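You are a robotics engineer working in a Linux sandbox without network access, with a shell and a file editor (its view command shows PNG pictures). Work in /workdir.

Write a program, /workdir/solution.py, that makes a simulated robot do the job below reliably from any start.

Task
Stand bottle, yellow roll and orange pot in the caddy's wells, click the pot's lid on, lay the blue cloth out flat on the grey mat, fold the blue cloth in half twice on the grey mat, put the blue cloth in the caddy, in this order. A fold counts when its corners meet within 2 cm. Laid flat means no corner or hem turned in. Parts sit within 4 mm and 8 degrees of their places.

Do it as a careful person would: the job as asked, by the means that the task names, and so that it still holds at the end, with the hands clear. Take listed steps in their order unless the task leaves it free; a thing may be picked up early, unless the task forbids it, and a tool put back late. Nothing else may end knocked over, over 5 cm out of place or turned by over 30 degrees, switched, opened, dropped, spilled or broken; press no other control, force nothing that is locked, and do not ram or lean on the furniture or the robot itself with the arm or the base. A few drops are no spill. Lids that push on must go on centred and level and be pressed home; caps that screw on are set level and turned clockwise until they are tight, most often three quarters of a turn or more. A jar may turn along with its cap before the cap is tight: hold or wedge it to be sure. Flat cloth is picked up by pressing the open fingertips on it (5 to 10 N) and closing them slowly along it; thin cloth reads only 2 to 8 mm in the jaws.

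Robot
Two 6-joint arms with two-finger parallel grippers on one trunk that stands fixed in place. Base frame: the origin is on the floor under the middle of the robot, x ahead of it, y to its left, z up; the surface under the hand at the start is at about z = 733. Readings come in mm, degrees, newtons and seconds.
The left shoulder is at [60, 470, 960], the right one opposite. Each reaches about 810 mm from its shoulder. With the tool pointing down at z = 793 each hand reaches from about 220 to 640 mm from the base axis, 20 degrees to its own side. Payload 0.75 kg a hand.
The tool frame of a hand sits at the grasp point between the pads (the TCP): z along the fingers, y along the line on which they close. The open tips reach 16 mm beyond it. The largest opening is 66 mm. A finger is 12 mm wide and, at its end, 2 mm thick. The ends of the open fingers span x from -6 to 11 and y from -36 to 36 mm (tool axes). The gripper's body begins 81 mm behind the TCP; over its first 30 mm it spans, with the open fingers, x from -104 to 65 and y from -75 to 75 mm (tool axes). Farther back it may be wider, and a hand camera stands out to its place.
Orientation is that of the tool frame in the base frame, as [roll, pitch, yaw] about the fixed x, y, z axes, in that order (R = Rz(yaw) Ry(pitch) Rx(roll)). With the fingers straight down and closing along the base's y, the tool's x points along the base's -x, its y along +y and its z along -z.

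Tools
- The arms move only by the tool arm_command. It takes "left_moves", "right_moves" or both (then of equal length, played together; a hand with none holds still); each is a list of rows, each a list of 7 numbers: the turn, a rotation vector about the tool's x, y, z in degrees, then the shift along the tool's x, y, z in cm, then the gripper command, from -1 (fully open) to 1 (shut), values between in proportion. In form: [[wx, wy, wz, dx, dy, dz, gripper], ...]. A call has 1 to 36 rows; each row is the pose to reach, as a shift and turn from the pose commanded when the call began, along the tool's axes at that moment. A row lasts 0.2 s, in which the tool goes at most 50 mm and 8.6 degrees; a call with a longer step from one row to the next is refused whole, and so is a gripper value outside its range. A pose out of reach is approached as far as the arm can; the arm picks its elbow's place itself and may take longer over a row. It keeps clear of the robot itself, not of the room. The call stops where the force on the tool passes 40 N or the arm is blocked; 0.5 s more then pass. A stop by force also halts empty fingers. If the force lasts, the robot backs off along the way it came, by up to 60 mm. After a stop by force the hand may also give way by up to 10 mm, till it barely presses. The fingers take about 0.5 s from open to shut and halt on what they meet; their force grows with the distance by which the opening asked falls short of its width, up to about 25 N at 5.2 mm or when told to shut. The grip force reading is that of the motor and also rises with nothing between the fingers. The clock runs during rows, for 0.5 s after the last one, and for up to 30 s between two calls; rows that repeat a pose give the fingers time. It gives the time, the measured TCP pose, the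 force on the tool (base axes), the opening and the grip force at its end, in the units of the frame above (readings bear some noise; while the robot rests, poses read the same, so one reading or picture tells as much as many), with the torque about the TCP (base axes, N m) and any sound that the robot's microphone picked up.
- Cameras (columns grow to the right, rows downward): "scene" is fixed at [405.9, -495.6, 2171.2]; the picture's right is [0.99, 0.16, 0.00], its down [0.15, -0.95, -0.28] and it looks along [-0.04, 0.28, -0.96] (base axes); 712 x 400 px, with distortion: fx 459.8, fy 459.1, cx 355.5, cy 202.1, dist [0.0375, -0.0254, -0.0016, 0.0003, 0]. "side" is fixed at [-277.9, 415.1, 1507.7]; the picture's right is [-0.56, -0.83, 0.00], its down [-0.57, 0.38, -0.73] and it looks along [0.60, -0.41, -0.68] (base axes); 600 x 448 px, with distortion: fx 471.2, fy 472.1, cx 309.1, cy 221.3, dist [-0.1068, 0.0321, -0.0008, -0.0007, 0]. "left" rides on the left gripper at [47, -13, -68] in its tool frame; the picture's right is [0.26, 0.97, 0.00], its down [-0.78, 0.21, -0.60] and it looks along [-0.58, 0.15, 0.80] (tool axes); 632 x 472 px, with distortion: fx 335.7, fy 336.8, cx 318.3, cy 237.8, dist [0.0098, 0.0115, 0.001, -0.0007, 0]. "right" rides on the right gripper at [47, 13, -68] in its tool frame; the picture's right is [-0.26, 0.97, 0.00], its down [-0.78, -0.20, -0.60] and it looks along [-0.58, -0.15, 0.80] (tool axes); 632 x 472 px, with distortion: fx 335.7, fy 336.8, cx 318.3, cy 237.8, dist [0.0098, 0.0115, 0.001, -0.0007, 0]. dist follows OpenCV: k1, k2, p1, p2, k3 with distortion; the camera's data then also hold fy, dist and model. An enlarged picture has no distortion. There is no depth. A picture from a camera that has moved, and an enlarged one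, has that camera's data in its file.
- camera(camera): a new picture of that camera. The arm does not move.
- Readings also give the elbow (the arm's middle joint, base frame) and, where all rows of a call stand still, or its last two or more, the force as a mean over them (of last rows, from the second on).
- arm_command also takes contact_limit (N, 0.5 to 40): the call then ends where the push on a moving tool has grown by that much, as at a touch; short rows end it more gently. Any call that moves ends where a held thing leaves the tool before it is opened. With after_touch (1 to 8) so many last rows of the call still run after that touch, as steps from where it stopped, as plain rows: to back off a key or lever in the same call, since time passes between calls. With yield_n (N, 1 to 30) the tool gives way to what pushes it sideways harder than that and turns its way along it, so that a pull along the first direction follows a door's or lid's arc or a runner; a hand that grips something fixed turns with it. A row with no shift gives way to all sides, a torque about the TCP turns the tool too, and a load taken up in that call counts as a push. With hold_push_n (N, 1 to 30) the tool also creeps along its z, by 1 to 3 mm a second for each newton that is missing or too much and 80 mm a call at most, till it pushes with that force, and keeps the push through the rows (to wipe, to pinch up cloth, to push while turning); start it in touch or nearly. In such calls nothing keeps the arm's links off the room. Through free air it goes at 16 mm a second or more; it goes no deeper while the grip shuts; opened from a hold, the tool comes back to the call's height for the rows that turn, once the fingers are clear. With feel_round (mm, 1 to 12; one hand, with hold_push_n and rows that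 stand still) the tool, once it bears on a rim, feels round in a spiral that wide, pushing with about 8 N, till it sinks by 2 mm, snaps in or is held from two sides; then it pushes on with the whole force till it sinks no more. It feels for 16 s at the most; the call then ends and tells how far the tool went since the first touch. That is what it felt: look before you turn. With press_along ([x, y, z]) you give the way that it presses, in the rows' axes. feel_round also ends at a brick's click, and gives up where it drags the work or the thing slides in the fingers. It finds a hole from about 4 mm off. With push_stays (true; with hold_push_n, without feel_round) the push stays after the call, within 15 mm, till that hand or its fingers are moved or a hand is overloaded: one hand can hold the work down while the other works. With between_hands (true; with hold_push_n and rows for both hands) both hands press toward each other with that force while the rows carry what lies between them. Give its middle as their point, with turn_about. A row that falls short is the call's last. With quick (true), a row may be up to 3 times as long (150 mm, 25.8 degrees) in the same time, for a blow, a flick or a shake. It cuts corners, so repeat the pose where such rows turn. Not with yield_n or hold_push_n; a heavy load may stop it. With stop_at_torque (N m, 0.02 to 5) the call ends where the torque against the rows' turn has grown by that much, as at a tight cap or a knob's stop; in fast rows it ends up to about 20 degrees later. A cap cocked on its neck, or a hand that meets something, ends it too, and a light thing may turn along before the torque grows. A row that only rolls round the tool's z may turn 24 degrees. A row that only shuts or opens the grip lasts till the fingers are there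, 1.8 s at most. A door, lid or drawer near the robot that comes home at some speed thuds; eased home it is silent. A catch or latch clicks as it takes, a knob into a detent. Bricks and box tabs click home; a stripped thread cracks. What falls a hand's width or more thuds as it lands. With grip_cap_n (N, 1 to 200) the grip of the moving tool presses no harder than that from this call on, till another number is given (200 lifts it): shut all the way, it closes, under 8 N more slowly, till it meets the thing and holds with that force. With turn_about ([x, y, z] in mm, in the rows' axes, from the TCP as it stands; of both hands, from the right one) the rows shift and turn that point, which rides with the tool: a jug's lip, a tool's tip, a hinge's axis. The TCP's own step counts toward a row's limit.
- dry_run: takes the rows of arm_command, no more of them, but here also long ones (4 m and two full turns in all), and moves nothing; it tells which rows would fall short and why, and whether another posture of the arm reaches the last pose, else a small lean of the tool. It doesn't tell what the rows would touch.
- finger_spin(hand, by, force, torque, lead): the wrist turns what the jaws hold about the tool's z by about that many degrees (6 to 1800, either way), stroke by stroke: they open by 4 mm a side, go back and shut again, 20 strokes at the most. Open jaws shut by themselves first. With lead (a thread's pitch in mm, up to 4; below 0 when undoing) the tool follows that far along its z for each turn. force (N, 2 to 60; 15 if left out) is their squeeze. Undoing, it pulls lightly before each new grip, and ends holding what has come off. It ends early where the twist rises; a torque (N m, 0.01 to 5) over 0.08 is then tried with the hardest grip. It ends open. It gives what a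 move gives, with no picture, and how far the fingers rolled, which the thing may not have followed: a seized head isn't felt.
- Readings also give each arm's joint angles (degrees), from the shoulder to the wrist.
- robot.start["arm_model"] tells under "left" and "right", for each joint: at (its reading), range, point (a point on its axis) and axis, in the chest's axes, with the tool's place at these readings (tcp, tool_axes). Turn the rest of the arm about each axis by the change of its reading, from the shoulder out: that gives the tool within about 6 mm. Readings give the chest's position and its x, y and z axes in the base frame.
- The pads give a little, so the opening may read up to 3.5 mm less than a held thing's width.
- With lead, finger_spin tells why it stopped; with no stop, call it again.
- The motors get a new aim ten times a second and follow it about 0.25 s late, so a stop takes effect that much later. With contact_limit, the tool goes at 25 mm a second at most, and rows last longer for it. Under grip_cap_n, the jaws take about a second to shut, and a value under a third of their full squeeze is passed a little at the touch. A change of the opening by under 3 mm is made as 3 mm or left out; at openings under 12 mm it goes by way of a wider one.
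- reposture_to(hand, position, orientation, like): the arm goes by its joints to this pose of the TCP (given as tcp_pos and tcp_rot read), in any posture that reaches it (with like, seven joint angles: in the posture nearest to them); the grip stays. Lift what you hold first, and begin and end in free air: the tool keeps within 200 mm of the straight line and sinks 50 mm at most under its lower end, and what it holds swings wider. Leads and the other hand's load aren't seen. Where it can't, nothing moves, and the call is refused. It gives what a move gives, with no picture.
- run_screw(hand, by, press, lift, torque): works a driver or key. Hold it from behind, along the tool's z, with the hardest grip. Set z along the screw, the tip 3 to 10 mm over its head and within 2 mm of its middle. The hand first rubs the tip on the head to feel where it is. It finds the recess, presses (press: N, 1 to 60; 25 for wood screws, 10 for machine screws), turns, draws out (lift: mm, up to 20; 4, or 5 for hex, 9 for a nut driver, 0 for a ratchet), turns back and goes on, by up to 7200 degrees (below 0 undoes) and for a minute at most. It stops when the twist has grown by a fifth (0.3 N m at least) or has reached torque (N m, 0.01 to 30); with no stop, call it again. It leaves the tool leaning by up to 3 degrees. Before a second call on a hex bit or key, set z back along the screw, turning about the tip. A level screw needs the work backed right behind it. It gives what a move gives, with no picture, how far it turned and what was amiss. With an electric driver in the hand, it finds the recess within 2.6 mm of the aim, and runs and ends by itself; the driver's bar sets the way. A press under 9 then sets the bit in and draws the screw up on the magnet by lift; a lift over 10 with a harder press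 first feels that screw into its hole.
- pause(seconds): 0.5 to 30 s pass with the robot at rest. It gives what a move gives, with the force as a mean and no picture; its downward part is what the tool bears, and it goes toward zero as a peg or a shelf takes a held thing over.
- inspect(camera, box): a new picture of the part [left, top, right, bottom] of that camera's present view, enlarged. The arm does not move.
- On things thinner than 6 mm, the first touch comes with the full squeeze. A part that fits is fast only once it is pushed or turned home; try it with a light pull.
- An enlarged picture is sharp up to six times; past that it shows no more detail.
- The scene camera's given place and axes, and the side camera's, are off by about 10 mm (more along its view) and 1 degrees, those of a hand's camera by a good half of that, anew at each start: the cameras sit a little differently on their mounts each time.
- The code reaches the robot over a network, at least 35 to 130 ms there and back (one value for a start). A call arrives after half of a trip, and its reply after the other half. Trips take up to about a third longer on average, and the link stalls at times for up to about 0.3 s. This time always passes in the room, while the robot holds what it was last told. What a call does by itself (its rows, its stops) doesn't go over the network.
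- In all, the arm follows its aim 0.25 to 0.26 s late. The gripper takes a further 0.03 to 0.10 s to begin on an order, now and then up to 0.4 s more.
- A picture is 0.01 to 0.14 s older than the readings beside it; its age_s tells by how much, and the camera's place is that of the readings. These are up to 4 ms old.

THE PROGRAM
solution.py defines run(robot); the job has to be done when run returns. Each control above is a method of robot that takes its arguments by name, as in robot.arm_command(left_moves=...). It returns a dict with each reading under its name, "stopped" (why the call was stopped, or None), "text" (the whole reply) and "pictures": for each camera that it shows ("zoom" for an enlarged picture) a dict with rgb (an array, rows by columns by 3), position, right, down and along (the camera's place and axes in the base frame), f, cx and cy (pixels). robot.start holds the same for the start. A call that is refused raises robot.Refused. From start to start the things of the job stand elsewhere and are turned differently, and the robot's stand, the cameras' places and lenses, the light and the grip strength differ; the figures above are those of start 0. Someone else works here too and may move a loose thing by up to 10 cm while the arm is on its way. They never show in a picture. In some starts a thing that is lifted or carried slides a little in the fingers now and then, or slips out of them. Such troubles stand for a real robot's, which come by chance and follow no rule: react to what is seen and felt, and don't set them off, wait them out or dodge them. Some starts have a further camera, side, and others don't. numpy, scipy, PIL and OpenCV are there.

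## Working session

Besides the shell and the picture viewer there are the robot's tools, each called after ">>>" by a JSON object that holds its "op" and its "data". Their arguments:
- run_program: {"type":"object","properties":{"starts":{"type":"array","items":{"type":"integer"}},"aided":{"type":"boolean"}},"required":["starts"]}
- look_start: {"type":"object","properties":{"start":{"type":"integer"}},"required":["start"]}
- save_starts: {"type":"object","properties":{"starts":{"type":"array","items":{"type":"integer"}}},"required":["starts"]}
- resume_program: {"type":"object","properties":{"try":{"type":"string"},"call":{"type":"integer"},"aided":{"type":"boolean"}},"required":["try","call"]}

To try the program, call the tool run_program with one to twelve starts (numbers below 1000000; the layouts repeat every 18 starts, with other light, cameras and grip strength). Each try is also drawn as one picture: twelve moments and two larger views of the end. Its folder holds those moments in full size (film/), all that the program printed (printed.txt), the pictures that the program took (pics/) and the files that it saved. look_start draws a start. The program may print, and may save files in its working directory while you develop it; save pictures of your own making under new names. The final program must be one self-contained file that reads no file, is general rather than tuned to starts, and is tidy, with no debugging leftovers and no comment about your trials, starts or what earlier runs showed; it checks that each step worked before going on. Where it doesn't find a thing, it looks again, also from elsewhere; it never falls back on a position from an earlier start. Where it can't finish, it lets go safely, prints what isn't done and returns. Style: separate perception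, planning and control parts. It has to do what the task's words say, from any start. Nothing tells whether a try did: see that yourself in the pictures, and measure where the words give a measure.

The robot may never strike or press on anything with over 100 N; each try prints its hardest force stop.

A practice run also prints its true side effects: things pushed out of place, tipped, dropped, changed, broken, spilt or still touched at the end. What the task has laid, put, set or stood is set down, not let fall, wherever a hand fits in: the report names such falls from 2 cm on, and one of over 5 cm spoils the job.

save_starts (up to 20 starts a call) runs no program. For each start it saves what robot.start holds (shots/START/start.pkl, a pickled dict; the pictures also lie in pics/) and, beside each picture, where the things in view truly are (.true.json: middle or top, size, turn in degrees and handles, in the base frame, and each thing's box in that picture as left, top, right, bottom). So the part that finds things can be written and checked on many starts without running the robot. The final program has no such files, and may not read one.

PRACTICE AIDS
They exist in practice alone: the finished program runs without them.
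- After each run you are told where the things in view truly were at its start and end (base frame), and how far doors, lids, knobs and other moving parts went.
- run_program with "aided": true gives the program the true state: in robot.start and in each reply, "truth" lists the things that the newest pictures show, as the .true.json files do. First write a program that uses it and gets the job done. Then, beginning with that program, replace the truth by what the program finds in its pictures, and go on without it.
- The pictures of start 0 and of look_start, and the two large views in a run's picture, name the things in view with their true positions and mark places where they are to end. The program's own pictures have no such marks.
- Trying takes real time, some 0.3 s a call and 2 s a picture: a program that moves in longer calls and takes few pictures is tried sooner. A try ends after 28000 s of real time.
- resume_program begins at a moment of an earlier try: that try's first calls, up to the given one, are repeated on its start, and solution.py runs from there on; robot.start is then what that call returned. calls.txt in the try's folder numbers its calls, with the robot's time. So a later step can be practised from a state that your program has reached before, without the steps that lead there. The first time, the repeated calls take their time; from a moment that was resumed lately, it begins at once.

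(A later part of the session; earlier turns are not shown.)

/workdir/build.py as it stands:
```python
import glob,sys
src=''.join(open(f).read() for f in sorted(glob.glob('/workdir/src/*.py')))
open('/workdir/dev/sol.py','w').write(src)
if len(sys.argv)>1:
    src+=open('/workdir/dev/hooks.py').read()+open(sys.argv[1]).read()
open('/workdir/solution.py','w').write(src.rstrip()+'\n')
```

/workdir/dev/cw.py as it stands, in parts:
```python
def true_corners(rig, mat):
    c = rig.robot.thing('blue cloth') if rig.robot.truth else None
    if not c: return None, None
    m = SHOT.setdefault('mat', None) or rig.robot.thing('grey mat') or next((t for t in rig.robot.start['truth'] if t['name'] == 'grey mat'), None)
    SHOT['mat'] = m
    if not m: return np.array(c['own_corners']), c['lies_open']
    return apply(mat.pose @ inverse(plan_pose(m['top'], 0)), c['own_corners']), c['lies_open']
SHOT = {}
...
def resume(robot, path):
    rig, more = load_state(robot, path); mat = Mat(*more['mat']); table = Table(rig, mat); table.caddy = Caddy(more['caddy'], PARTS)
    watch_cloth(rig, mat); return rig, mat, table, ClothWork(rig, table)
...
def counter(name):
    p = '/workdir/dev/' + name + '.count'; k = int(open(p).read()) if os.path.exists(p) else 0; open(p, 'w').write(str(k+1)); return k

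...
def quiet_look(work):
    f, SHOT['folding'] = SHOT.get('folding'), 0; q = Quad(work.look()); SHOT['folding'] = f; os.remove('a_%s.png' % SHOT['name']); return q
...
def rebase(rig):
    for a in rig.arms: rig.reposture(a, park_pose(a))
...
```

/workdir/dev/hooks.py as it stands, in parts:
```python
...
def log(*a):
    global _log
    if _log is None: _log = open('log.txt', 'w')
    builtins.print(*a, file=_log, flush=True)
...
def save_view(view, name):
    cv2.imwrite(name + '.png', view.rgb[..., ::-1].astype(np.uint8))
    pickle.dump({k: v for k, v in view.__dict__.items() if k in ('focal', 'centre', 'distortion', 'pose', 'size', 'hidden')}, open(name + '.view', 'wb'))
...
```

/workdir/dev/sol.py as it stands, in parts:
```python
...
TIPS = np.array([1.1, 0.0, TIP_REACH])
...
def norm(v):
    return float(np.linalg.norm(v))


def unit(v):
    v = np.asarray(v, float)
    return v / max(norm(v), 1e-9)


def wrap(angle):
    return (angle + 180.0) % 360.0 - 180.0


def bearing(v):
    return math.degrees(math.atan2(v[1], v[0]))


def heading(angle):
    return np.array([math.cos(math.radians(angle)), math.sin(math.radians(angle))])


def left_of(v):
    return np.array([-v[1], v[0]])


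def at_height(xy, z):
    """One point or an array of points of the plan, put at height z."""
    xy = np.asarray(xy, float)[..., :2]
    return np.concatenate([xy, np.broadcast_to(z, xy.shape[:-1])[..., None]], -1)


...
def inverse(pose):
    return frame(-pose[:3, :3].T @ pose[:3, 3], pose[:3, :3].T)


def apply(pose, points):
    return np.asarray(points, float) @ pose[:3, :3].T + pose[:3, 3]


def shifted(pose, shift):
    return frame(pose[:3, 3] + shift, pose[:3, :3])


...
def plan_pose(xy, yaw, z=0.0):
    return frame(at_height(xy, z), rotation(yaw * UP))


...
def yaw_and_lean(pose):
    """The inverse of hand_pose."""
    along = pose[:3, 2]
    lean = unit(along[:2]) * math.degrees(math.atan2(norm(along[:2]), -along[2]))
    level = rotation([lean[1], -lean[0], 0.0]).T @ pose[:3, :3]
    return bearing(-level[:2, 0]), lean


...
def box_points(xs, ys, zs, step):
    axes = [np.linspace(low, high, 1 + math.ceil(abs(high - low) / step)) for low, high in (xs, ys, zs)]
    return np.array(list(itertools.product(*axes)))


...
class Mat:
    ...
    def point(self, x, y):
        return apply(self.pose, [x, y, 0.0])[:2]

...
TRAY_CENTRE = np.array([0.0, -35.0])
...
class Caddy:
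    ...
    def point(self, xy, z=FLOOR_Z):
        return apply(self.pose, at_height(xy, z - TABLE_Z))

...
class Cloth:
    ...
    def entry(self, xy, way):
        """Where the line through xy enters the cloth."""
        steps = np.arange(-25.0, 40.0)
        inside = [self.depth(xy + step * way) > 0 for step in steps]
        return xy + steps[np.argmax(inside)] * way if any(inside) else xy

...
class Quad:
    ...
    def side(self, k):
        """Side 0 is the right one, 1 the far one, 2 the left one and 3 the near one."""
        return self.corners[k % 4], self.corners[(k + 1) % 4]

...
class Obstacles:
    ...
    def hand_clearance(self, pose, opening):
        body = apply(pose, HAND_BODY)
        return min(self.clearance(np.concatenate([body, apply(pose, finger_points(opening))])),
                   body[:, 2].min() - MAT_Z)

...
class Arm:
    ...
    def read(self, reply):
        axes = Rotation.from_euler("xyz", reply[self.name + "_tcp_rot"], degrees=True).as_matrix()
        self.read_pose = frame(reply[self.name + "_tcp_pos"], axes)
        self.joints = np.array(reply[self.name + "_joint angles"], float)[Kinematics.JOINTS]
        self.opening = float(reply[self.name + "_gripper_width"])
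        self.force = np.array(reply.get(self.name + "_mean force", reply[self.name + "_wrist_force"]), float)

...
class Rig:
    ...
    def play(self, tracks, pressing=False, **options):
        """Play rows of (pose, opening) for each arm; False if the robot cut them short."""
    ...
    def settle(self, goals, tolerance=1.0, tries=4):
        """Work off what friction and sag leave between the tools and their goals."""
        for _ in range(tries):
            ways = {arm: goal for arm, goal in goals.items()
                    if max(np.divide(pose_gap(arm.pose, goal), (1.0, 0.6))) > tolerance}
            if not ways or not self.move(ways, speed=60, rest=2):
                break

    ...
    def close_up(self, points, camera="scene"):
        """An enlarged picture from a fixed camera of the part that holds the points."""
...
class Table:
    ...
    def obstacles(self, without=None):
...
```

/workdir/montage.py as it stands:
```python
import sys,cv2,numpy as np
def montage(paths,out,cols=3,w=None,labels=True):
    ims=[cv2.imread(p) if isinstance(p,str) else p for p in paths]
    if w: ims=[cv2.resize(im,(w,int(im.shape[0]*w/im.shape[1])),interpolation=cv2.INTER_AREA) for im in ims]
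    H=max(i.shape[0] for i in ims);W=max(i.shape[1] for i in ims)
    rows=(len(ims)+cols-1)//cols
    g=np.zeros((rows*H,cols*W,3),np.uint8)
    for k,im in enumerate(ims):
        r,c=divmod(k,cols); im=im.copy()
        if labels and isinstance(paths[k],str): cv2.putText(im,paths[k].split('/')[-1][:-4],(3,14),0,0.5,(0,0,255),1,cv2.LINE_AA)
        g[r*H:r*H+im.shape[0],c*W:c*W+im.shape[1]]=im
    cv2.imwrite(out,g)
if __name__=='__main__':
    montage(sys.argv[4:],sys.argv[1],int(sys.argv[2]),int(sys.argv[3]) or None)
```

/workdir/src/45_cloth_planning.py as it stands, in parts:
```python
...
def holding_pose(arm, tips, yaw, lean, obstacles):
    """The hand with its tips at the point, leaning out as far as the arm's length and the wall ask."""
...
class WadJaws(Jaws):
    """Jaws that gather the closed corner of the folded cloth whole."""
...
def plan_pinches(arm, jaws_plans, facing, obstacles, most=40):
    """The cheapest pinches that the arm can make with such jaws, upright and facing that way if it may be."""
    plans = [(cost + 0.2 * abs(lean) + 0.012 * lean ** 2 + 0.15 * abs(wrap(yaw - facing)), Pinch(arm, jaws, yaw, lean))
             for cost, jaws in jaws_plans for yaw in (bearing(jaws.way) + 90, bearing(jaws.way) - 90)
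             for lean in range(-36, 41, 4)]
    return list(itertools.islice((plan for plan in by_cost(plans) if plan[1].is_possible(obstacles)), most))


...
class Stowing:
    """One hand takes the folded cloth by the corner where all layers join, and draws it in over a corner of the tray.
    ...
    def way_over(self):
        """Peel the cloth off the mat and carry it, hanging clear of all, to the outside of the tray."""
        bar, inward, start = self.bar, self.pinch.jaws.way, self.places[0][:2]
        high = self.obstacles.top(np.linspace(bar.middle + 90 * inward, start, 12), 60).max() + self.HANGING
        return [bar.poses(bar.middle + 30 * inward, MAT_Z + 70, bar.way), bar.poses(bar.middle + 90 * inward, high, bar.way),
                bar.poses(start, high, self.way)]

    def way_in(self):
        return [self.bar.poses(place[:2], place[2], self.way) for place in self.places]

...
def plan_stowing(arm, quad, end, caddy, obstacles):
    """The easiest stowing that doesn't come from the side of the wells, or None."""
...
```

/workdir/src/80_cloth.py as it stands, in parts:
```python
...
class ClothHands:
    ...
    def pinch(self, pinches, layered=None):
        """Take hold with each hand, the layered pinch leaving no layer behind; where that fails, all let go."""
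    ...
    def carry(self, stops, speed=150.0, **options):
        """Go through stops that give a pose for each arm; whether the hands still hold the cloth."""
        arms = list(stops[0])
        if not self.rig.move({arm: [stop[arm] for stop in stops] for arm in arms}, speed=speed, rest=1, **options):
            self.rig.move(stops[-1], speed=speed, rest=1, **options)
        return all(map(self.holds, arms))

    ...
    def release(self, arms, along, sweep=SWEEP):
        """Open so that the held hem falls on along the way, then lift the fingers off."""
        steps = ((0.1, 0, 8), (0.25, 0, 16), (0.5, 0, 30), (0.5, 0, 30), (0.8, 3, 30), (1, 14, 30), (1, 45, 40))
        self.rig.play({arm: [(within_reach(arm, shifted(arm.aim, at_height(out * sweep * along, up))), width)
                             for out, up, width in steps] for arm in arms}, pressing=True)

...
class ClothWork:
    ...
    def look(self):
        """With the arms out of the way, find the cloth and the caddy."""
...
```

View /workdir/pics/m.png

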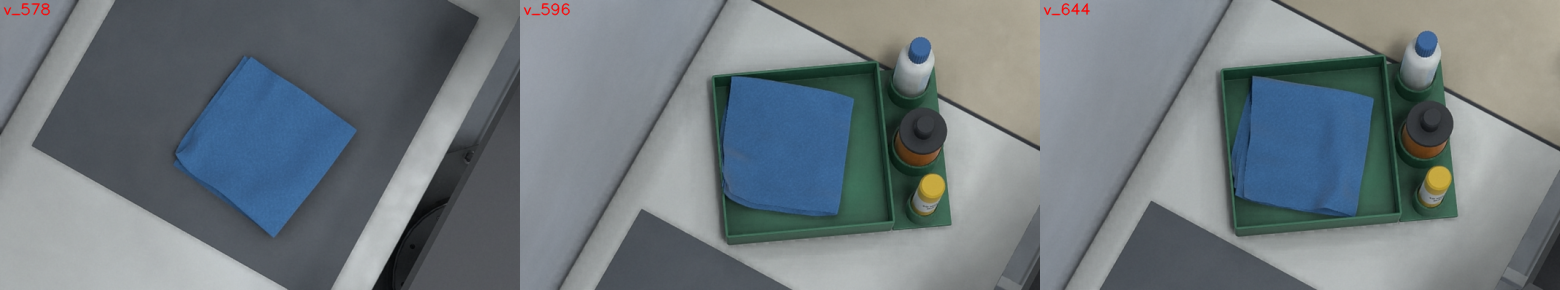

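```bash
cd /workdir && grep -n "def hand_pose" -A16 src/10_geometry.py; sed -n 1,120p src/40_planning.py; grep -n "saved folded0" runs/098_start40/log.txt; sed -n 576,582p runs/098_start40/calls.txt
```

```text
88:def hand_pose(position, yaw, lean=(0.0, 0.0)):
89-    """Fingers down and turned by yaw, then swung by |lean| degrees to point along lean."""
90-    return frame(position, rotation([lean[1], -lean[0], 0.0]) @ rotation(yaw * UP) @ FINGERS_DOWN)
91-
92-
93-def yaw_and_lean(pose):
94-    """The inverse of hand_pose."""
95-    along = pose[:3, 2]
96-    lean = unit(along[:2]) * math.degrees(math.atan2(norm(along[:2]), -along[2]))
97-    level = rotation([lean[1], -lean[0], 0.0]).T @ pose[:3, :3]
98-    return bearing(-level[:2, 0]), lean
99-
100-
101-def pose_gap(a, b):
102-    return norm(a[:3, 3] - b[:3, 3]), norm(rotation_vector(a[:3, :3].T @ b[:3, :3]))
103-
104-
# =============================================================================
# Planning: room for the hands
# =============================================================================

WALL_BEYOND_MAT = 35.0
# The gripper's rail, the box on its front, its camera and the wrist, in tool axes.
HAND_BOXES = np.array([((-32, 32), (-75, 75), (-115, -78)), ((-126, -32), (-32, 32), (-150, -90)),
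                       ((32, 73), (-30, 30), (-100, -56)), ((-45, 45), (-45, 45), (-230, -111))], float)
HAND_BODY = np.concatenate([box_points(*box, 30) for box in HAND_BOXES])


def finger_points(opening):
    return np.array([[x, side * (opening / 2 + y), z] for side in (1, -1)
                     for z, x0, x1, y0, y1 in FINGER_SECTIONS for x in (x0, x1) for y in (y0, y1)])


def room_between(poses):
    """The gap between the bodies of two hands."""
    if len(poses) < 2:
        return np.inf
    points = np.concatenate([apply(inverse(a) @ b, HAND_BODY) for a, b in itertools.permutations(poses)])[:, None]
    return np.linalg.norm(points - np.clip(points, HAND_BOXES[..., 0], HAND_BOXES[..., 1]), axis=2).min()


def trunk_clearance(pose):
    """How far the hand is in front of the room that the robot keeps round its stand."""
    body = apply(pose, HAND_BODY)
    return (body[:, 0] - 185 + 0.8 * np.maximum(body[:, 2] - 860, 0)).min()


class Obstacles:
    """What stands on the table, as upright posts (x, y, radius, top), and the wall behind it."""

    def __init__(self, mat, posts=()):
        self.mat, self.posts = mat, np.array([(0, 0, 0, 0), *posts], float)

    def clearance(self, points):
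        beside = np.linalg.norm(points[:, None, :2] - self.posts[:, :2], axis=2) - self.posts[:, 2]
        return min(np.maximum(beside, points[:, 2:] - self.posts[:, 3]).min(), self.wall_clearance(points))

    def wall_clearance(self, points):
        return MAT_SIDE / 2 + WALL_BEYOND_MAT - self.mat.local(points)[:, 0].max()

    def hand_clearance(self, pose, opening):
        body = apply(pose, HAND_BODY)
        return min(self.clearance(np.concatenate([body, apply(pose, finger_points(opening))])),
                   body[:, 2].min() - MAT_Z)

    def top(self, xy, radius):
        """The highest thing within the radius of each point of the plan."""
        near = np.linalg.norm(xy[..., None, :] - self.posts[:, :2], axis=-1) < self.posts[:, 2] + radius
        return np.where(near, self.posts[:, 3], MAT_Z).max(-1, initial=MAT_Z)

    def low_way(self, start, goal, radius, leg=45.0):
        """Stops on a way from start to goal that passes over as little as it can, at the heights to clear."""
        share = np.linspace(0, 1, 17)[:, None]
        vias = np.concatenate([[[(start + goal[:2]) / 2]], plan_grid((270, -460), (620, 470), 25).reshape(-1, 1, 2)])
        ways = np.concatenate([start + share[:-1] * (vias - start), vias + share * (goal[:2] - vias)], 1)
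        steps = np.linalg.norm(np.diff(ways, axis=1, prepend=ways[:, :1]), axis=2)
        ends = np.minimum(np.linalg.norm(ways - start, axis=2), np.linalg.norm(ways - goal[:2], axis=2))
        tops = np.array([self.top(way, radius + np.minimum(3 + 0.5 * end, 22)[:, None]) for way, end in zip(ways, ends)])
        best = (steps * (1 + (tops - MAT_Z) / 6)).sum(1).argmin()
        gone, tops = np.cumsum(steps[best]), tops[best]
        tops[-1] = max(tops[-1], goal[2])
        stops = np.linspace(0, gone[-1], 2 + int(gone[-1] / leg))
        return np.array([[*(np.interp(stop, gone, ways[best, :, k]) for k in (0, 1)),
                          tops[np.abs(gone - stop) < stops[1] + 5].max()] for stop in stops])

    def free_spot(self, near, radius):
        """The nearest place of the plan where a part stands clear of all else, wholly on the mat or wholly off it."""
        spots = (near + plan_grid((-200, -200), (201, 201), 8)).reshape(-1, 2)
        local = self.mat.local(spots)
        free = (self.top(spots, radius + 30) == MAT_Z) & (np.abs(np.abs(local).max(1) - MAT_SIDE / 2) > radius + 4)
        free &= (spots[:, 0] > 275) & (local[:, 0] < 120) & (np.abs(local[:, 1]) < 430)
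        return spots[(np.linalg.norm(spots - near, axis=1) + 1000 * ~free).argmin()]

    def raised(self, pose, opening, room=8.0):
        """The hand's pose, lifted till the hand clears what stands on the table."""
        wanted = min(room, self.hand_clearance(shifted(pose, 150 * UP), opening) - 0.1)
        while self.hand_clearance(pose, opening) < wanted:
            pose = shifted(pose, 5 * UP)
        return pose


def within_reach(arm, pose, slack=8.0):
    """The pose, drawn towards the shoulder if the arm is too short for it."""
    lack = slack - arm.kinematics.slack(pose)
    return shifted(pose, -max(lack, 0.0) * unit(arm.kinematics.shoulder_to_wrist(pose)))


# =============================================================================
# Planning: taking and placing the round parts
# =============================================================================

def part_opening(part):
    return min(part.grip_width + 24.0, FULL_OPENING)


def grasp_pose(part, pose, yaw, lean):
    """The hand's pose on the part, leaning by so many degrees along its yaw."""
    hand = hand_pose(apply(pose, part.grip_height * UP), yaw, lean * heading(yaw))
    return shifted(hand, -hand[:3, :3] @ PADS)


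def best_yaw(arm, part, foot, lean, obstacles, opening, facing):
    """The cost and the yaw of the roomiest hold on the part standing at foot."""
    azimuth, best = arm.kinematics.azimuth(foot), (np.inf, None)
    for yaw in azimuth + np.arange(-150.0, 151.0, 10.0):
        pose = grasp_pose(part, frame(foot), yaw, lean)
        if arm.kinematics.reaches(pose) and arm.kinematics.reaches(shifted(pose, 40 * UP), 4):
            room = obstacles.hand_clearance(pose, opening)
            cost = 0.4 * max(0.0, 17 - room) ** 2 + 0.03 * abs(yaw - azimuth) + 0.08 * abs(wrap(yaw - facing))
            if room > 2 and cost < best[0]:
                best = (cost, yaw)
    return best


def plan_transfer(arm, part, foot, goal, obstacles, facing=None):
    """The hand's yaw for taking the part, its lean, and its yaw at the goal; None if the arm can't do it."""
    best, broadside = (np.inf, None), bearing(goal - foot) + 90
32:saved folded0 at call 578 real 218
576 696.2 s inspect
577 696.4 s inspect
578 696.8 s inspect
579 700.2 s arm_command
580 701.0 s arm_command
581 702.0 s arm_command
582 703.0 s arm_command
```

```bash
cd /workdir && cat > dev/e74.py <<'E'
exec(open('/workdir/dev/cw.py').read())
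def run(robot):
    rig,mat,table,work=resume(robot,'/workdir/runs/098_start40/folded0.pkl'); rebase(rig); H=work.hands; a=rig.right; log(list(rig.fixed_views))
    q=quiet_look(work); s=plan_stowing(a,q,1,table.caddy,table.obstacles()); c=table.caddy.point(TRAY_CENTRE)
    F=inverse(plan_pose(c[:2],s.way,734)); log('way',s.way,'pinch',s.pinch.yaw,s.pinch.lean)
    def show(tag):
        p=a.tips; P=box_points((min(p[0],c[0])-130,max(p[0],c[0])+130),(min(p[1],c[1])-130,max(p[1],c[1])+130),(735,p[2]),1000)
        for cam in rig.fixed_views: save_view(rig.close_up(P,cam),'s_%03d'%rig.robot.n)
        C=true_corners(rig,mat)[0]; y,l=yaw_and_lean(a.pose)
        log(tag,'tips',apply(F,p).round(),'yaw %.0f'%wrap(y-s.way),'lean',(F[:2,:2]@l).round(),apply(F,C).round().astype(int).tolist(),'gap %.0f'%max(norm(x-y) for x,y in itertools.combinations(C,2)))
    H.pinch([s.pinch]); H.carry(s.way_over(),speed=120); show('hang')
    W=s.way_in()
    for part in (W[:1],W[1:2],W[2:3],W[3:]):
        H.carry(part,speed=70,pressing=True); show('in')
    log('aim',apply(F,apply(a.aim,TIPS)))
E
python3 build.py dev/e74.py
```

```text
(no output)
```

>>> {"op": "resume_program", "data": {"try": "098_start40", "call": 578, "aided": true}}

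```text
start 40: the program ran to its end; ended at 730 s after 29 calls; force stops 0; side effects: sk bottle is still touched; sk cloth is still touched; picture: runs/099_start40/film.png
truly, at the start (base frame, mm): caddy middle [445.0, -421.0, 745.0], turned 124.0 degrees; small cleaner bottle middle [378.0, 152.0, 782.0], turned -74.0 degrees; bag roll middle [413.0, 332.0, 772.0], turned -99.0 degrees; shard pot middle [305.0, 357.0, 760.0], turned 19.0 degrees; shard pot lid middle [272.0, 181.0, 743.0], turned -93.0 degrees; blue cloth middle [563.0, 232.0, 749.0], its own corners [[578.0, 329.0, 731.0], [577.0, 238.0, 731.0], [502.0, 91.0, 734.0], [646.0, 225.0, 732.0]], 27% lying open; grey mat top [425.0, -71.0, 733.0], turned -90.0 degrees; caddy top [474.0, -402.0, 734.0], turned 124.0 degrees
truly, at the end (base frame, mm): caddy middle [445.0, -421.0, 745.0], turned 124.0 degrees; small cleaner bottle middle [399.0, -535.0, 788.0], turned -3.0 degrees; bag roll middle [320.0, -411.0, 776.0], turned -117.0 degrees; shard pot middle [360.0, -471.0, 764.0], turned -17.0 degrees; shard pot lid middle [360.0, -471.0, 801.0], turned -72.0 degrees; blue cloth middle [500.0, -403.0, 740.0], its own corners [[527.0, -320.0, 766.0], [543.0, -335.0, 760.0], [534.0, -321.0, 760.0], [528.0, -314.0, 762.0]], 25% lying open; grey mat top [425.0, -71.0, 733.0], turned -90.0 degrees; caddy top [474.0, -402.0, 734.0], turned 124.0 degrees; blue tablet carton middle [218.0, -655.0, 738.0], turned 3.0 degrees; white order box left lid wing middle [288.0, -773.0, 731.0], turned to 0.0 degrees (shut 90.0, open 0.0); white order box left back ear middle [213.0, -763.0, 731.0], turned to 0.0 degrees (shut 90.0, open 0.0); leaflet middle [542.0, -870.0, 863.0],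 turned -90.0 degrees; white order box lid flap middle [353.0, -870.0, 731.0], turned to 0.0 degrees (shut 90.0, open 0.0); green tablet carton middle [78.0, -655.0, 738.0], turned -2.0 degrees; white order box left side middle [137.0, -763.0, 731.0], turned to 0.0 degrees (shut 90.0, open 0.0); white order box lid middle [286.0, -870.0, 731.0], turned to -0.0 degrees (shut 90.0, open 0.0)
truly, parts that move: white order box left lid wing turns from 90 (shut) to 0 (open) degrees: 0 at the start, 0 to 0 on the way, 0 at the end; white order box left back ear turns from 90 (shut) to 0 (open) degrees: 0 at the start, 0 to 0 on the way, 0 at the end; white order box lid flap turns from 90 (shut) to 0 (open) degrees: 0 at the start, 0 to 0 on the way, 0 at the end; white order box left side turns from 90 (shut) to 0 (open) degrees: 0 at the start, 0 to 0 on the way, 0 at the end; white order box lid turns from 90 (shut) to 0 (open) degrees: -0 at the start, -0 to -0 on the way, -0 at the end
```

```bash
cd /workdir; cat runs/099_start40/log.txt | cut -c1-220; python3 montage.py pics/m.png 4 400 runs/099_start40/s_*.png
```

```text
['scene', 'side']
LOOK 584 0.27 spread 0.26 diam 207
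way -100.7235607689102 pinch 37.76275630252117 12
     ._pinch r y37 l12 -> 4.9
hang tips [-150.    2.  220.] yaw -90 lean [ -1. -13.] [[-146, 39, 38], [-122, 50, 34], [-131, 35, 31], [-137, 35, 32]] gap 26
in tips [-151.   -1.  196.] yaw -90 lean [  0. -12.] [[-145, 38, 15], [-124, 49, 11], [-133, 36, 9], [-136, 35, 9]] gap 23
in tips [-70.  -3. 151.] yaw -90 lean [  0. -12.] [[-140, 41, 19], [-123, 52, 11], [-133, 38, 14], [-141, 34, 17]] gap 26
in tips [-2. -4. 89.] yaw -89 lean [ -0. -11.] [[-138, 35, 34], [-126, 51, 23], [-134, 35, 27], [-140, 30, 31]] gap 27
in tips [78. -3. 13.] yaw -88 lean [-1. 13.] [[-90, 36, 32], [-78, 54, 26], [-90, 43, 26], [-96, 35, 28]] gap 26
aim [87.  -0.   8.1]
```

View /workdir/pics/m.png

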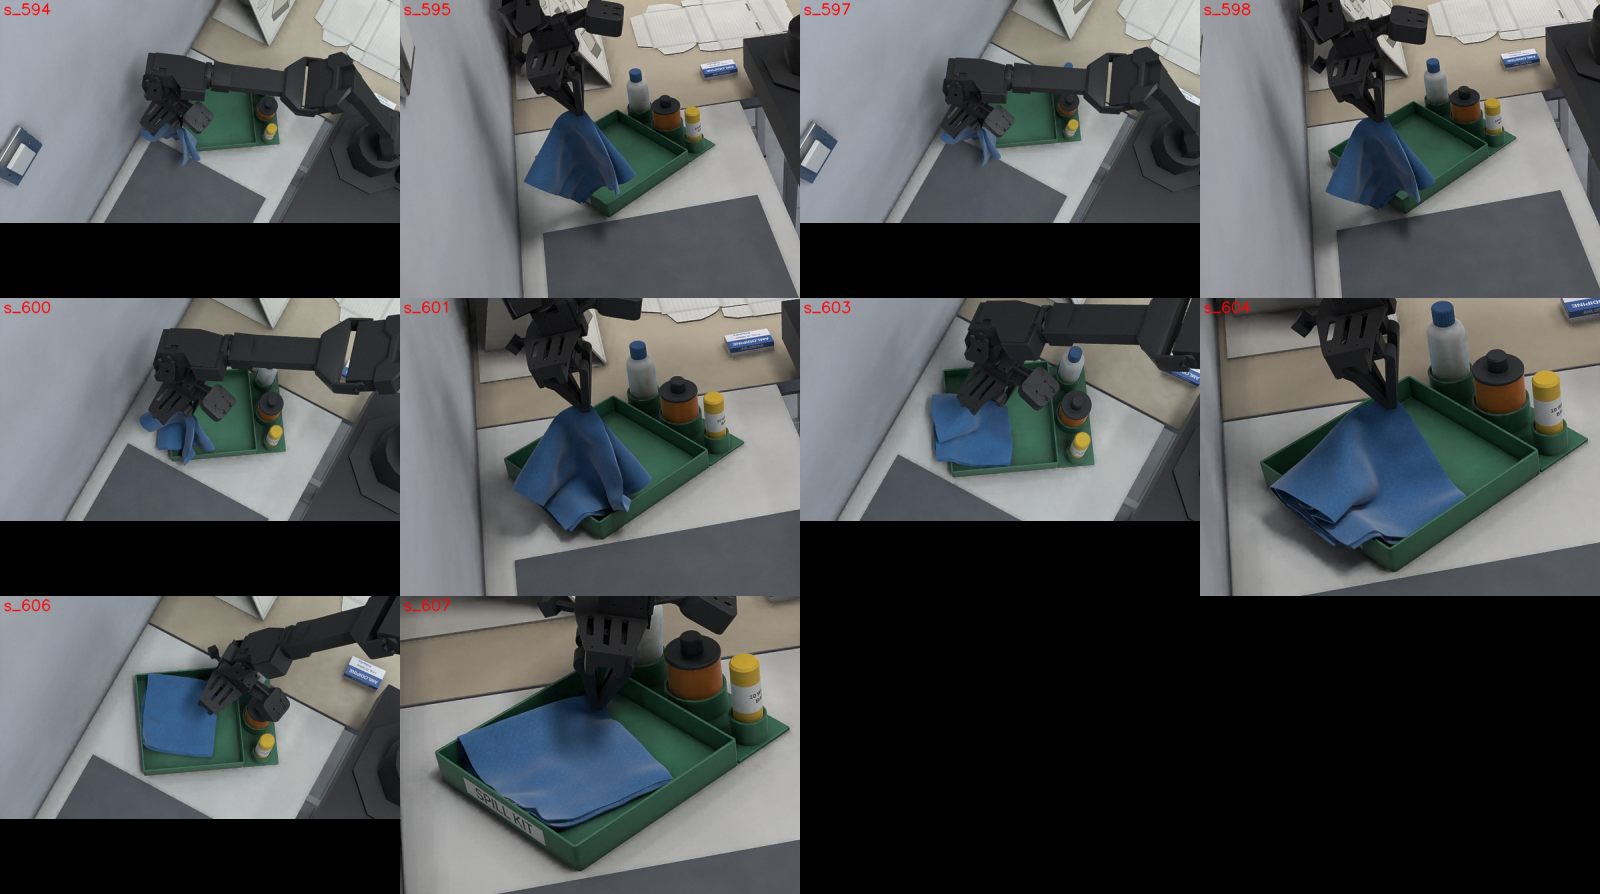

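```bash
cd /workdir && cat > dev/e75.py <<'E'
exec(open('/workdir/dev/cw.py').read())
def run(robot):
    rig,mat,table,work=resume(robot,'/workdir/runs/098_start40/folded0.pkl'); rebase(rig); H=work.hands; a=rig.right; ob=table.obstacles()
    v=counter('e75'); depth=[28,20,28,28][v%4]
    q=quiet_look(work); c=table.caddy.point(TRAY_CENTRE); way=table.caddy_way=bearing(table.caddy.point((0,0))-c)+90
    A,B=q.side(3); inward=left_of(unit(B-A)); j=WadJaws(q.cloth.entry((A+B)/2,inward),inward,depth)
    p=plan_pinches(a,[(0,j)],-90,ob)[0][1]
    Stowing.WAY_IN=((-205,155),(-170,112),(-125,66),(-85,46),(0,36),(80-depth-12,20),(80-depth,8)); Stowing.HANGING=150
    s=Stowing(p,table.caddy,way,ob)
    F=inverse(plan_pose(c[:2],s.way,734)); log('way',s.way,'pinch',s.pinch.yaw,s.pinch.lean)
    def show(tag):
        p=a.tips; P=box_points((min(p[0],c[0])-130,max(p[0],c[0])+130),(min(p[1],c[1])-130,max(p[1],c[1])+130),(735,p[2]),1000)
        save_view(rig.close_up(P,'side'),'s_%03d'%rig.robot.n)
        C=true_corners(rig,mat)[0]; y,l=yaw_and_lean(a.pose)
        log(tag,'tips',apply(F,p).round(),'yaw %.0f'%wrap(y-s.way),'lean',(F[:2,:2]@l).round(),apply(F,C).round().astype(int).tolist(),'gap %.0f'%max(norm(x-y) for x,y in itertools.combinations(C,2)))
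    H.pinch([s.pinch]); H.carry(s.way_over(),speed=120); show('hang')
    W=s.way_in(); log('room',s.bar.room)
    for part in (W[:3],W[3:5],W[5:]):
        H.carry(part,speed=70,pressing=True); show('in')
    H.release([a],heading(s.way),4.0); show('let'); SHOT['folding']=1; work.look()
E
python3 build.py dev/e75.py
```

```text
(no output)
```

>>> {"op": "resume_program", "data": {"try": "098_start40", "call": 578, "aided": true}}

```text
start 40: the program ran to its end; ended at 740 s after 27 calls; force stops 0; side effects: none; picture: runs/100_start40/film.png
truly, at the start (base frame, mm): caddy middle [445.0, -421.0, 745.0], turned 124.0 degrees; small cleaner bottle middle [378.0, 152.0, 782.0], turned -74.0 degrees; bag roll middle [413.0, 332.0, 772.0], turned -99.0 degrees; shard pot middle [305.0, 357.0, 760.0], turned 19.0 degrees; shard pot lid middle [272.0, 181.0, 743.0], turned -93.0 degrees; blue cloth middle [563.0, 232.0, 749.0], its own corners [[578.0, 329.0, 731.0], [577.0, 238.0, 731.0], [502.0, 91.0, 734.0], [646.0, 225.0, 732.0]], 27% lying open; grey mat top [425.0, -71.0, 733.0], turned -90.0 degrees; caddy top [474.0, -402.0, 734.0], turned 124.0 degrees
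truly, at the end (base frame, mm): caddy middle [445.0, -421.0, 745.0], turned 124.0 degrees; small cleaner bottle middle [403.0, -535.0, 786.0], turned -1.0 degrees; bag roll middle [320.0, -411.0, 776.0], turned -117.0 degrees; shard pot middle [360.0, -471.0, 764.0], turned -17.0 degrees; shard pot lid middle [360.0, -471.0, 801.0], turned -71.0 degrees; blue cloth middle [465.0, -384.0, 739.0], its own corners [[479.0, -299.0, 746.0], [478.0, -285.0, 740.0], [477.0, -286.0, 741.0], [472.0, -289.0, 745.0]], 26% lying open; grey mat top [425.0, -71.0, 733.0], turned -90.0 degrees; caddy top [474.0, -401.0, 734.0], turned 124.0 degrees
truly, parts that move: white order box left lid wing turns from 90 (shut) to 0 (open) degrees: 0 at the start, 0 to 0 on the way, 0 at the end; white order box left back ear turns from 90 (shut) to 0 (open) degrees: 0 at the start, 0 to 0 on the way, 0 at the end
```

```bash
cd /workdir; cat runs/100_start40/log.txt | cut -c1-220; python3 montage.py pics/m.png 3 400 runs/100_start40/s_*.png $(ls runs/100_start40/v_*.png | tail -1)
```

```text
LOOK 584 0.27 spread 0.26 diam 207
way -55.72612511159366 pinch -98.71253802868047 0
     ._pinch r y-98 l0 -> 3.4
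hang tips [-204.    1.  152.] yaw 90 lean [-1.  0.] [[-226, 62, 33], [-203, 65, 18], [-207, 62, 18], [-220, 54, 16]] gap 28
room 11.758503546757687
in tips [-132.    2.   66.] yaw 90 lean [-0.  0.] [[-188, 64, 13], [-176, 68, 0], [-179, 66, 1], [-186, 61, 3]] gap 18
in tips [-10.   3.  33.] yaw 90 lean [-1. -0.] [[-90, 63, 37], [-98, 68, 39], [-97, 67, 40], [-95, 61, 44]] gap 10
in tips [36. 10. 10.] yaw 91 lean [-1.  0.] [[-83, 61, 13], [-94, 67, 7], [-94, 66, 9], [-95, 61, 13]] gap 14
let tips [46.  4. 47.] yaw 90 lean [-1. -0.] [[-83, 61, 12], [-95, 68, 6], [-95, 66, 7], [-95, 61, 11]] gap 15
LOOK 605 0.26 spread 0.25 diam 206 len [145. 142. 151. 149.] skew 5 blunt [1.9 2.7 2.5 2.4] wav 1.3 c [  42. -318.] gaps [15. 14. 12.  2.  9.  7.] [[487, -294, 746], [486, -280, 740], [485, -281, 741], [480, -284, 745]]
```

View /workdir/pics/m.png

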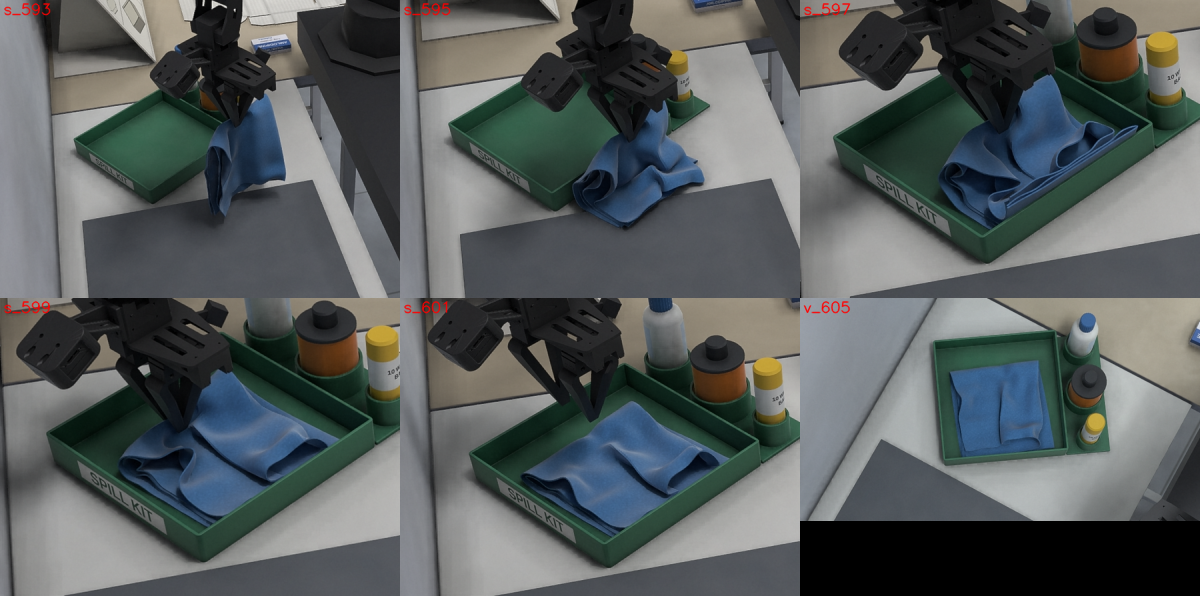

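```bash
cd /workdir && cat > dev/e76.py <<'E'
exec(open('/workdir/dev/cw.py').read())
def run(robot):
    rig,mat,table,work=resume(robot,'/workdir/runs/098_start40/folded0.pkl'); rebase(rig); H=work.hands; a=rig.right; ob=table.obstacles()
    v=counter('e76')
    q=quiet_look(work); c=table.caddy.point(TRAY_CENTRE)
    Stowing.WAY_IN=[((-235,190),(-190,125),(-134,70),(-80,50),(40,42),(88,22),(100,9)),((-150,195),(-110,172),(-70,150),(0,85),(48,45),(88,22),(100,9))][v%2]
    s=plan_stowing(a,q,1,table.caddy,ob); turn=wrap(s.pinch.yaw-s.bar.way)
    W=[{a:holding_pose(a,p,s.way+turn,15*heading(s.way)*(k>2),ob)} for k,p in enumerate(s.places)]
    F=inverse(plan_pose(c[:2],s.way,734)); log('way',s.way,'pinch',s.pinch.yaw,s.pinch.lean,'room',[round(ob.hand_clearance(w[a],4)) for w in W])
    def show(tag):
        p=a.tips; P=box_points((min(p[0],c[0])-130,max(p[0],c[0])+130),(min(p[1],c[1])-130,max(p[1],c[1])+130),(735,p[2]),1000)
        save_view(rig.close_up(P,'side'),'s_%03d'%rig.robot.n)
        C=true_corners(rig,mat)[0]; y,l=yaw_and_lean(a.pose)
        log(tag,'tips',apply(F,p).round(),'yaw %.0f'%wrap(y-s.way),'lean',(F[:2,:2]@l).round(),apply(F,C).round().astype(int).tolist(),'gap %.0f'%max(norm(x-y) for x,y in itertools.combinations(C,2)))
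    H.pinch([s.pinch]); H.carry(s.way_over(),speed=120); show('hang')
    for part in (W[:3],W[3:5],W[5:]):
        H.carry(part,speed=70)
        if part[-1] is W[-1]: rig.settle(W[-1],2)
        show('in')
    rig.play({a:[(shifted(a.aim,at_height(-w/2*heading(s.way),up)),w) for w,up in ((8,1),(16,3),(26,5),(26,5),(26,15),(26,45))]},pressing=True); show('let'); SHOT['folding']=1; work.look()
E
python3 build.py dev/e76.py
```

```text
(no output)
```

>>> {"op": "resume_program", "data": {"try": "098_start40", "call": 578, "aided": true}}

```text
start 40: the program ran to its end; ended at 743 s after 33 calls; force stops 0; side effects: none; picture: runs/101_start40/film.png
truly, at the start (base frame, mm): caddy middle [445.0, -421.0, 745.0], turned 124.0 degrees; small cleaner bottle middle [378.0, 152.0, 782.0], turned -74.0 degrees; bag roll middle [413.0, 332.0, 772.0], turned -99.0 degrees; shard pot middle [305.0, 357.0, 760.0], turned 19.0 degrees; shard pot lid middle [272.0, 181.0, 743.0], turned -93.0 degrees; blue cloth middle [563.0, 232.0, 749.0], its own corners [[578.0, 329.0, 731.0], [577.0, 238.0, 731.0], [502.0, 91.0, 734.0], [646.0, 225.0, 732.0]], 27% lying open; grey mat top [425.0, -71.0, 733.0], turned -90.0 degrees; caddy top [474.0, -402.0, 734.0], turned 124.0 degrees
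truly, at the end (base frame, mm): caddy middle [445.0, -421.0, 745.0], turned 124.0 degrees; small cleaner bottle middle [403.0, -535.0, 786.0], turned -1.0 degrees; bag roll middle [320.0, -411.0, 776.0], turned -117.0 degrees; shard pot middle [360.0, -471.0, 764.0], turned -17.0 degrees; shard pot lid middle [360.0, -471.0, 801.0], turned -71.0 degrees; blue cloth middle [498.0, -419.0, 740.0], its own corners [[535.0, -329.0, 749.0], [543.0, -336.0, 743.0], [533.0, -329.0, 741.0], [532.0, -325.0, 743.0]], 26% lying open; grey mat top [425.0, -71.0, 733.0], turned -90.0 degrees; caddy top [474.0, -401.0, 734.0], turned 124.0 degrees
truly, parts that move: white order box left lid wing turns from 90 (shut) to 0 (open) degrees: 0 at the start, 0 to 0 on the way, 0 at the end; white order box left back ear turns from 90 (shut) to 0 (open) degrees: 0 at the start, 0 to 0 on the way, 0 at the end; white order box lid flap turns from 90 (shut) to 0 (open) degrees: 0 at the start, 0 to 0 on the way, 0 at the end; white order box lid turns from 90 (shut) to 0 (open) degrees: -0 at the start, -0 to -0 on the way, -0 at the end; white order box left side turns from 90 (shut) to 0 (open) degrees: 0 at the start, 0 to 0 on the way, 0 at the end
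```

>>> {"op": "resume_program", "data": {"try": "098_start40", "call": 578, "aided": true}}

```text
start 40: the program ran to its end; ended at 739 s after 32 calls; force stops 0; side effects: none; picture: runs/102_start40/film.png
truly, at the start (base frame, mm): caddy middle [445.0, -421.0, 745.0], turned 124.0 degrees; small cleaner bottle middle [378.0, 152.0, 782.0], turned -74.0 degrees; bag roll middle [413.0, 332.0, 772.0], turned -99.0 degrees; shard pot middle [305.0, 357.0, 760.0], turned 19.0 degrees; shard pot lid middle [272.0, 181.0, 743.0], turned -93.0 degrees; blue cloth middle [563.0, 232.0, 749.0], its own corners [[578.0, 329.0, 731.0], [577.0, 238.0, 731.0], [502.0, 91.0, 734.0], [646.0, 225.0, 732.0]], 27% lying open; grey mat top [425.0, -71.0, 733.0], turned -90.0 degrees; caddy top [474.0, -402.0, 734.0], turned 124.0 degrees
truly, at the end (base frame, mm): caddy middle [445.0, -421.0, 745.0], turned 124.0 degrees; small cleaner bottle middle [403.0, -535.0, 786.0], turned -1.0 degrees; bag roll middle [320.0, -411.0, 776.0], turned -117.0 degrees; shard pot middle [360.0, -471.0, 764.0], turned -17.0 degrees; shard pot lid middle [360.0, -471.0, 801.0], turned -71.0 degrees; blue cloth middle [444.0, -423.0, 741.0], its own corners [[533.0, -469.0, 744.0], [524.0, -475.0, 735.0], [530.0, -470.0, 736.0], [532.0, -470.0, 738.0]], 24% lying open; grey mat top [425.0, -71.0, 733.0], turned -90.0 degrees; caddy top [474.0, -401.0, 734.0], turned 124.0 degrees
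truly, parts that move: white order box left lid wing turns from 90 (shut) to 0 (open) degrees: 0 at the start, 0 to 0 on the way, 0 at the end; white order box left back ear turns from 90 (shut) to 0 (open) degrees: 0 at the start, 0 to 0 on the way, 0 at the end
```

```bash
cd /workdir; cat runs/10[12]_start40/log.txt | cut -c1-220; python3 montage.py pics/m.png 6 300 runs/101_start40/s_*.png $(ls runs/101_start40/v_*.png | tail -1) runs/102_start40/s_*.png $(ls runs/102_start40/v_*.png | tail -1)
```

```text
LOOK 584 0.27 spread 0.26 diam 207
way -100.72609997533309 pinch 37.65803335890808 12 room [49, 57, 44, 25, 47, 14, 5]
     ._pinch r y37 l12 -> 5.7
hang tips [-233.   -1.  196.] yaw -90 lean [-6. -7.] [[-228, 37, 16], [-204, 44, 12], [-213, 33, 9], [-219, 32, 10]] gap 25
in tips [-138.   -1.   71.] yaw -89 lean [-0. -0.] [[-228, 38, 7], [-210, 47, 0], [-219, 41, 1], [-223, 36, 3]] gap 21
in tips [38. -1. 40.] yaw -90 lean [14. -0.] [[-125, 54, 38], [-121, 68, 19], [-124, 54, 29], [-128, 52, 33]] gap 24
in tips [100.   1.   9.] yaw -90 lean [15.  0.] [[-81, 45, 15], [-77, 54, 9], [-81, 42, 7], [-85, 41, 9]] gap 16
let tips [92. -5. 50.] yaw -90 lean [15. -1.] [[-83, 45, 15], [-77, 54, 9], [-82, 43, 7], [-86, 41, 9]] gap 16
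LOOK 611 0.26 spread 0.26 diam 206 len [149. 140. 156. 151.] skew 7 blunt [3.  1.6 9.5 5.6] wav 7.3 c [  72. -349.] gaps [12.  8.  8. 12. 16.  5.] [[543, -324, 749], [551, -331, 743], [541, -324, 741], [540, -320, 743]]
LOOK 584 0.27 spread 0.26 diam 207
way -190.72609997533309 pinch 37.652509174884344 12 room [14, 11, 22, 56, 42, 12, -1]
     ._pinch r y37 l12 -> 4.2
hang tips [-149.    1.  217.] yaw -91 lean [-30. -22.] [[-138, 48, 41], [-122, 53, 35], [-128, 43, 35], [-132, 45, 37]] gap 18
in tips [-71.  -0. 152.] yaw -90 lean [-1. -0.] [[-134, 53, 18], [-115, 57, 11], [-123, 51, 15], [-125, 50, 17]] gap 20
in tips [45. -3. 45.] yaw -89 lean [15.  1.] [[-90, 50, 52], [-81, 63, 41], [-89, 55, 44], [-89, 54, 47]] gap 19
in tips [100.  -1.   9.] yaw -90 lean [15. -0.] [[-70, 55, 10], [-62, 63, 1], [-67, 56, 2], [-68, 56, 4]] gap 14
let tips [89.  2. 52.] yaw -90 lean [15.  0.] [[-70, 55, 10], [-62, 63, 1], [-67, 57, 2], [-69, 56, 4]] gap 14
LOOK 610 0.24 spread 0.24 diam 198 len [125. 153. 145. 152.] skew 8 blunt [0.4 3.2 3.4 9.7] wav 8.1 c [  27. -350.] gaps [14.  9.  6.  8. 10.  3.] [[542, -464, 744], [533, -470, 735], [539, -465, 736], [541, -465, 738]]
```

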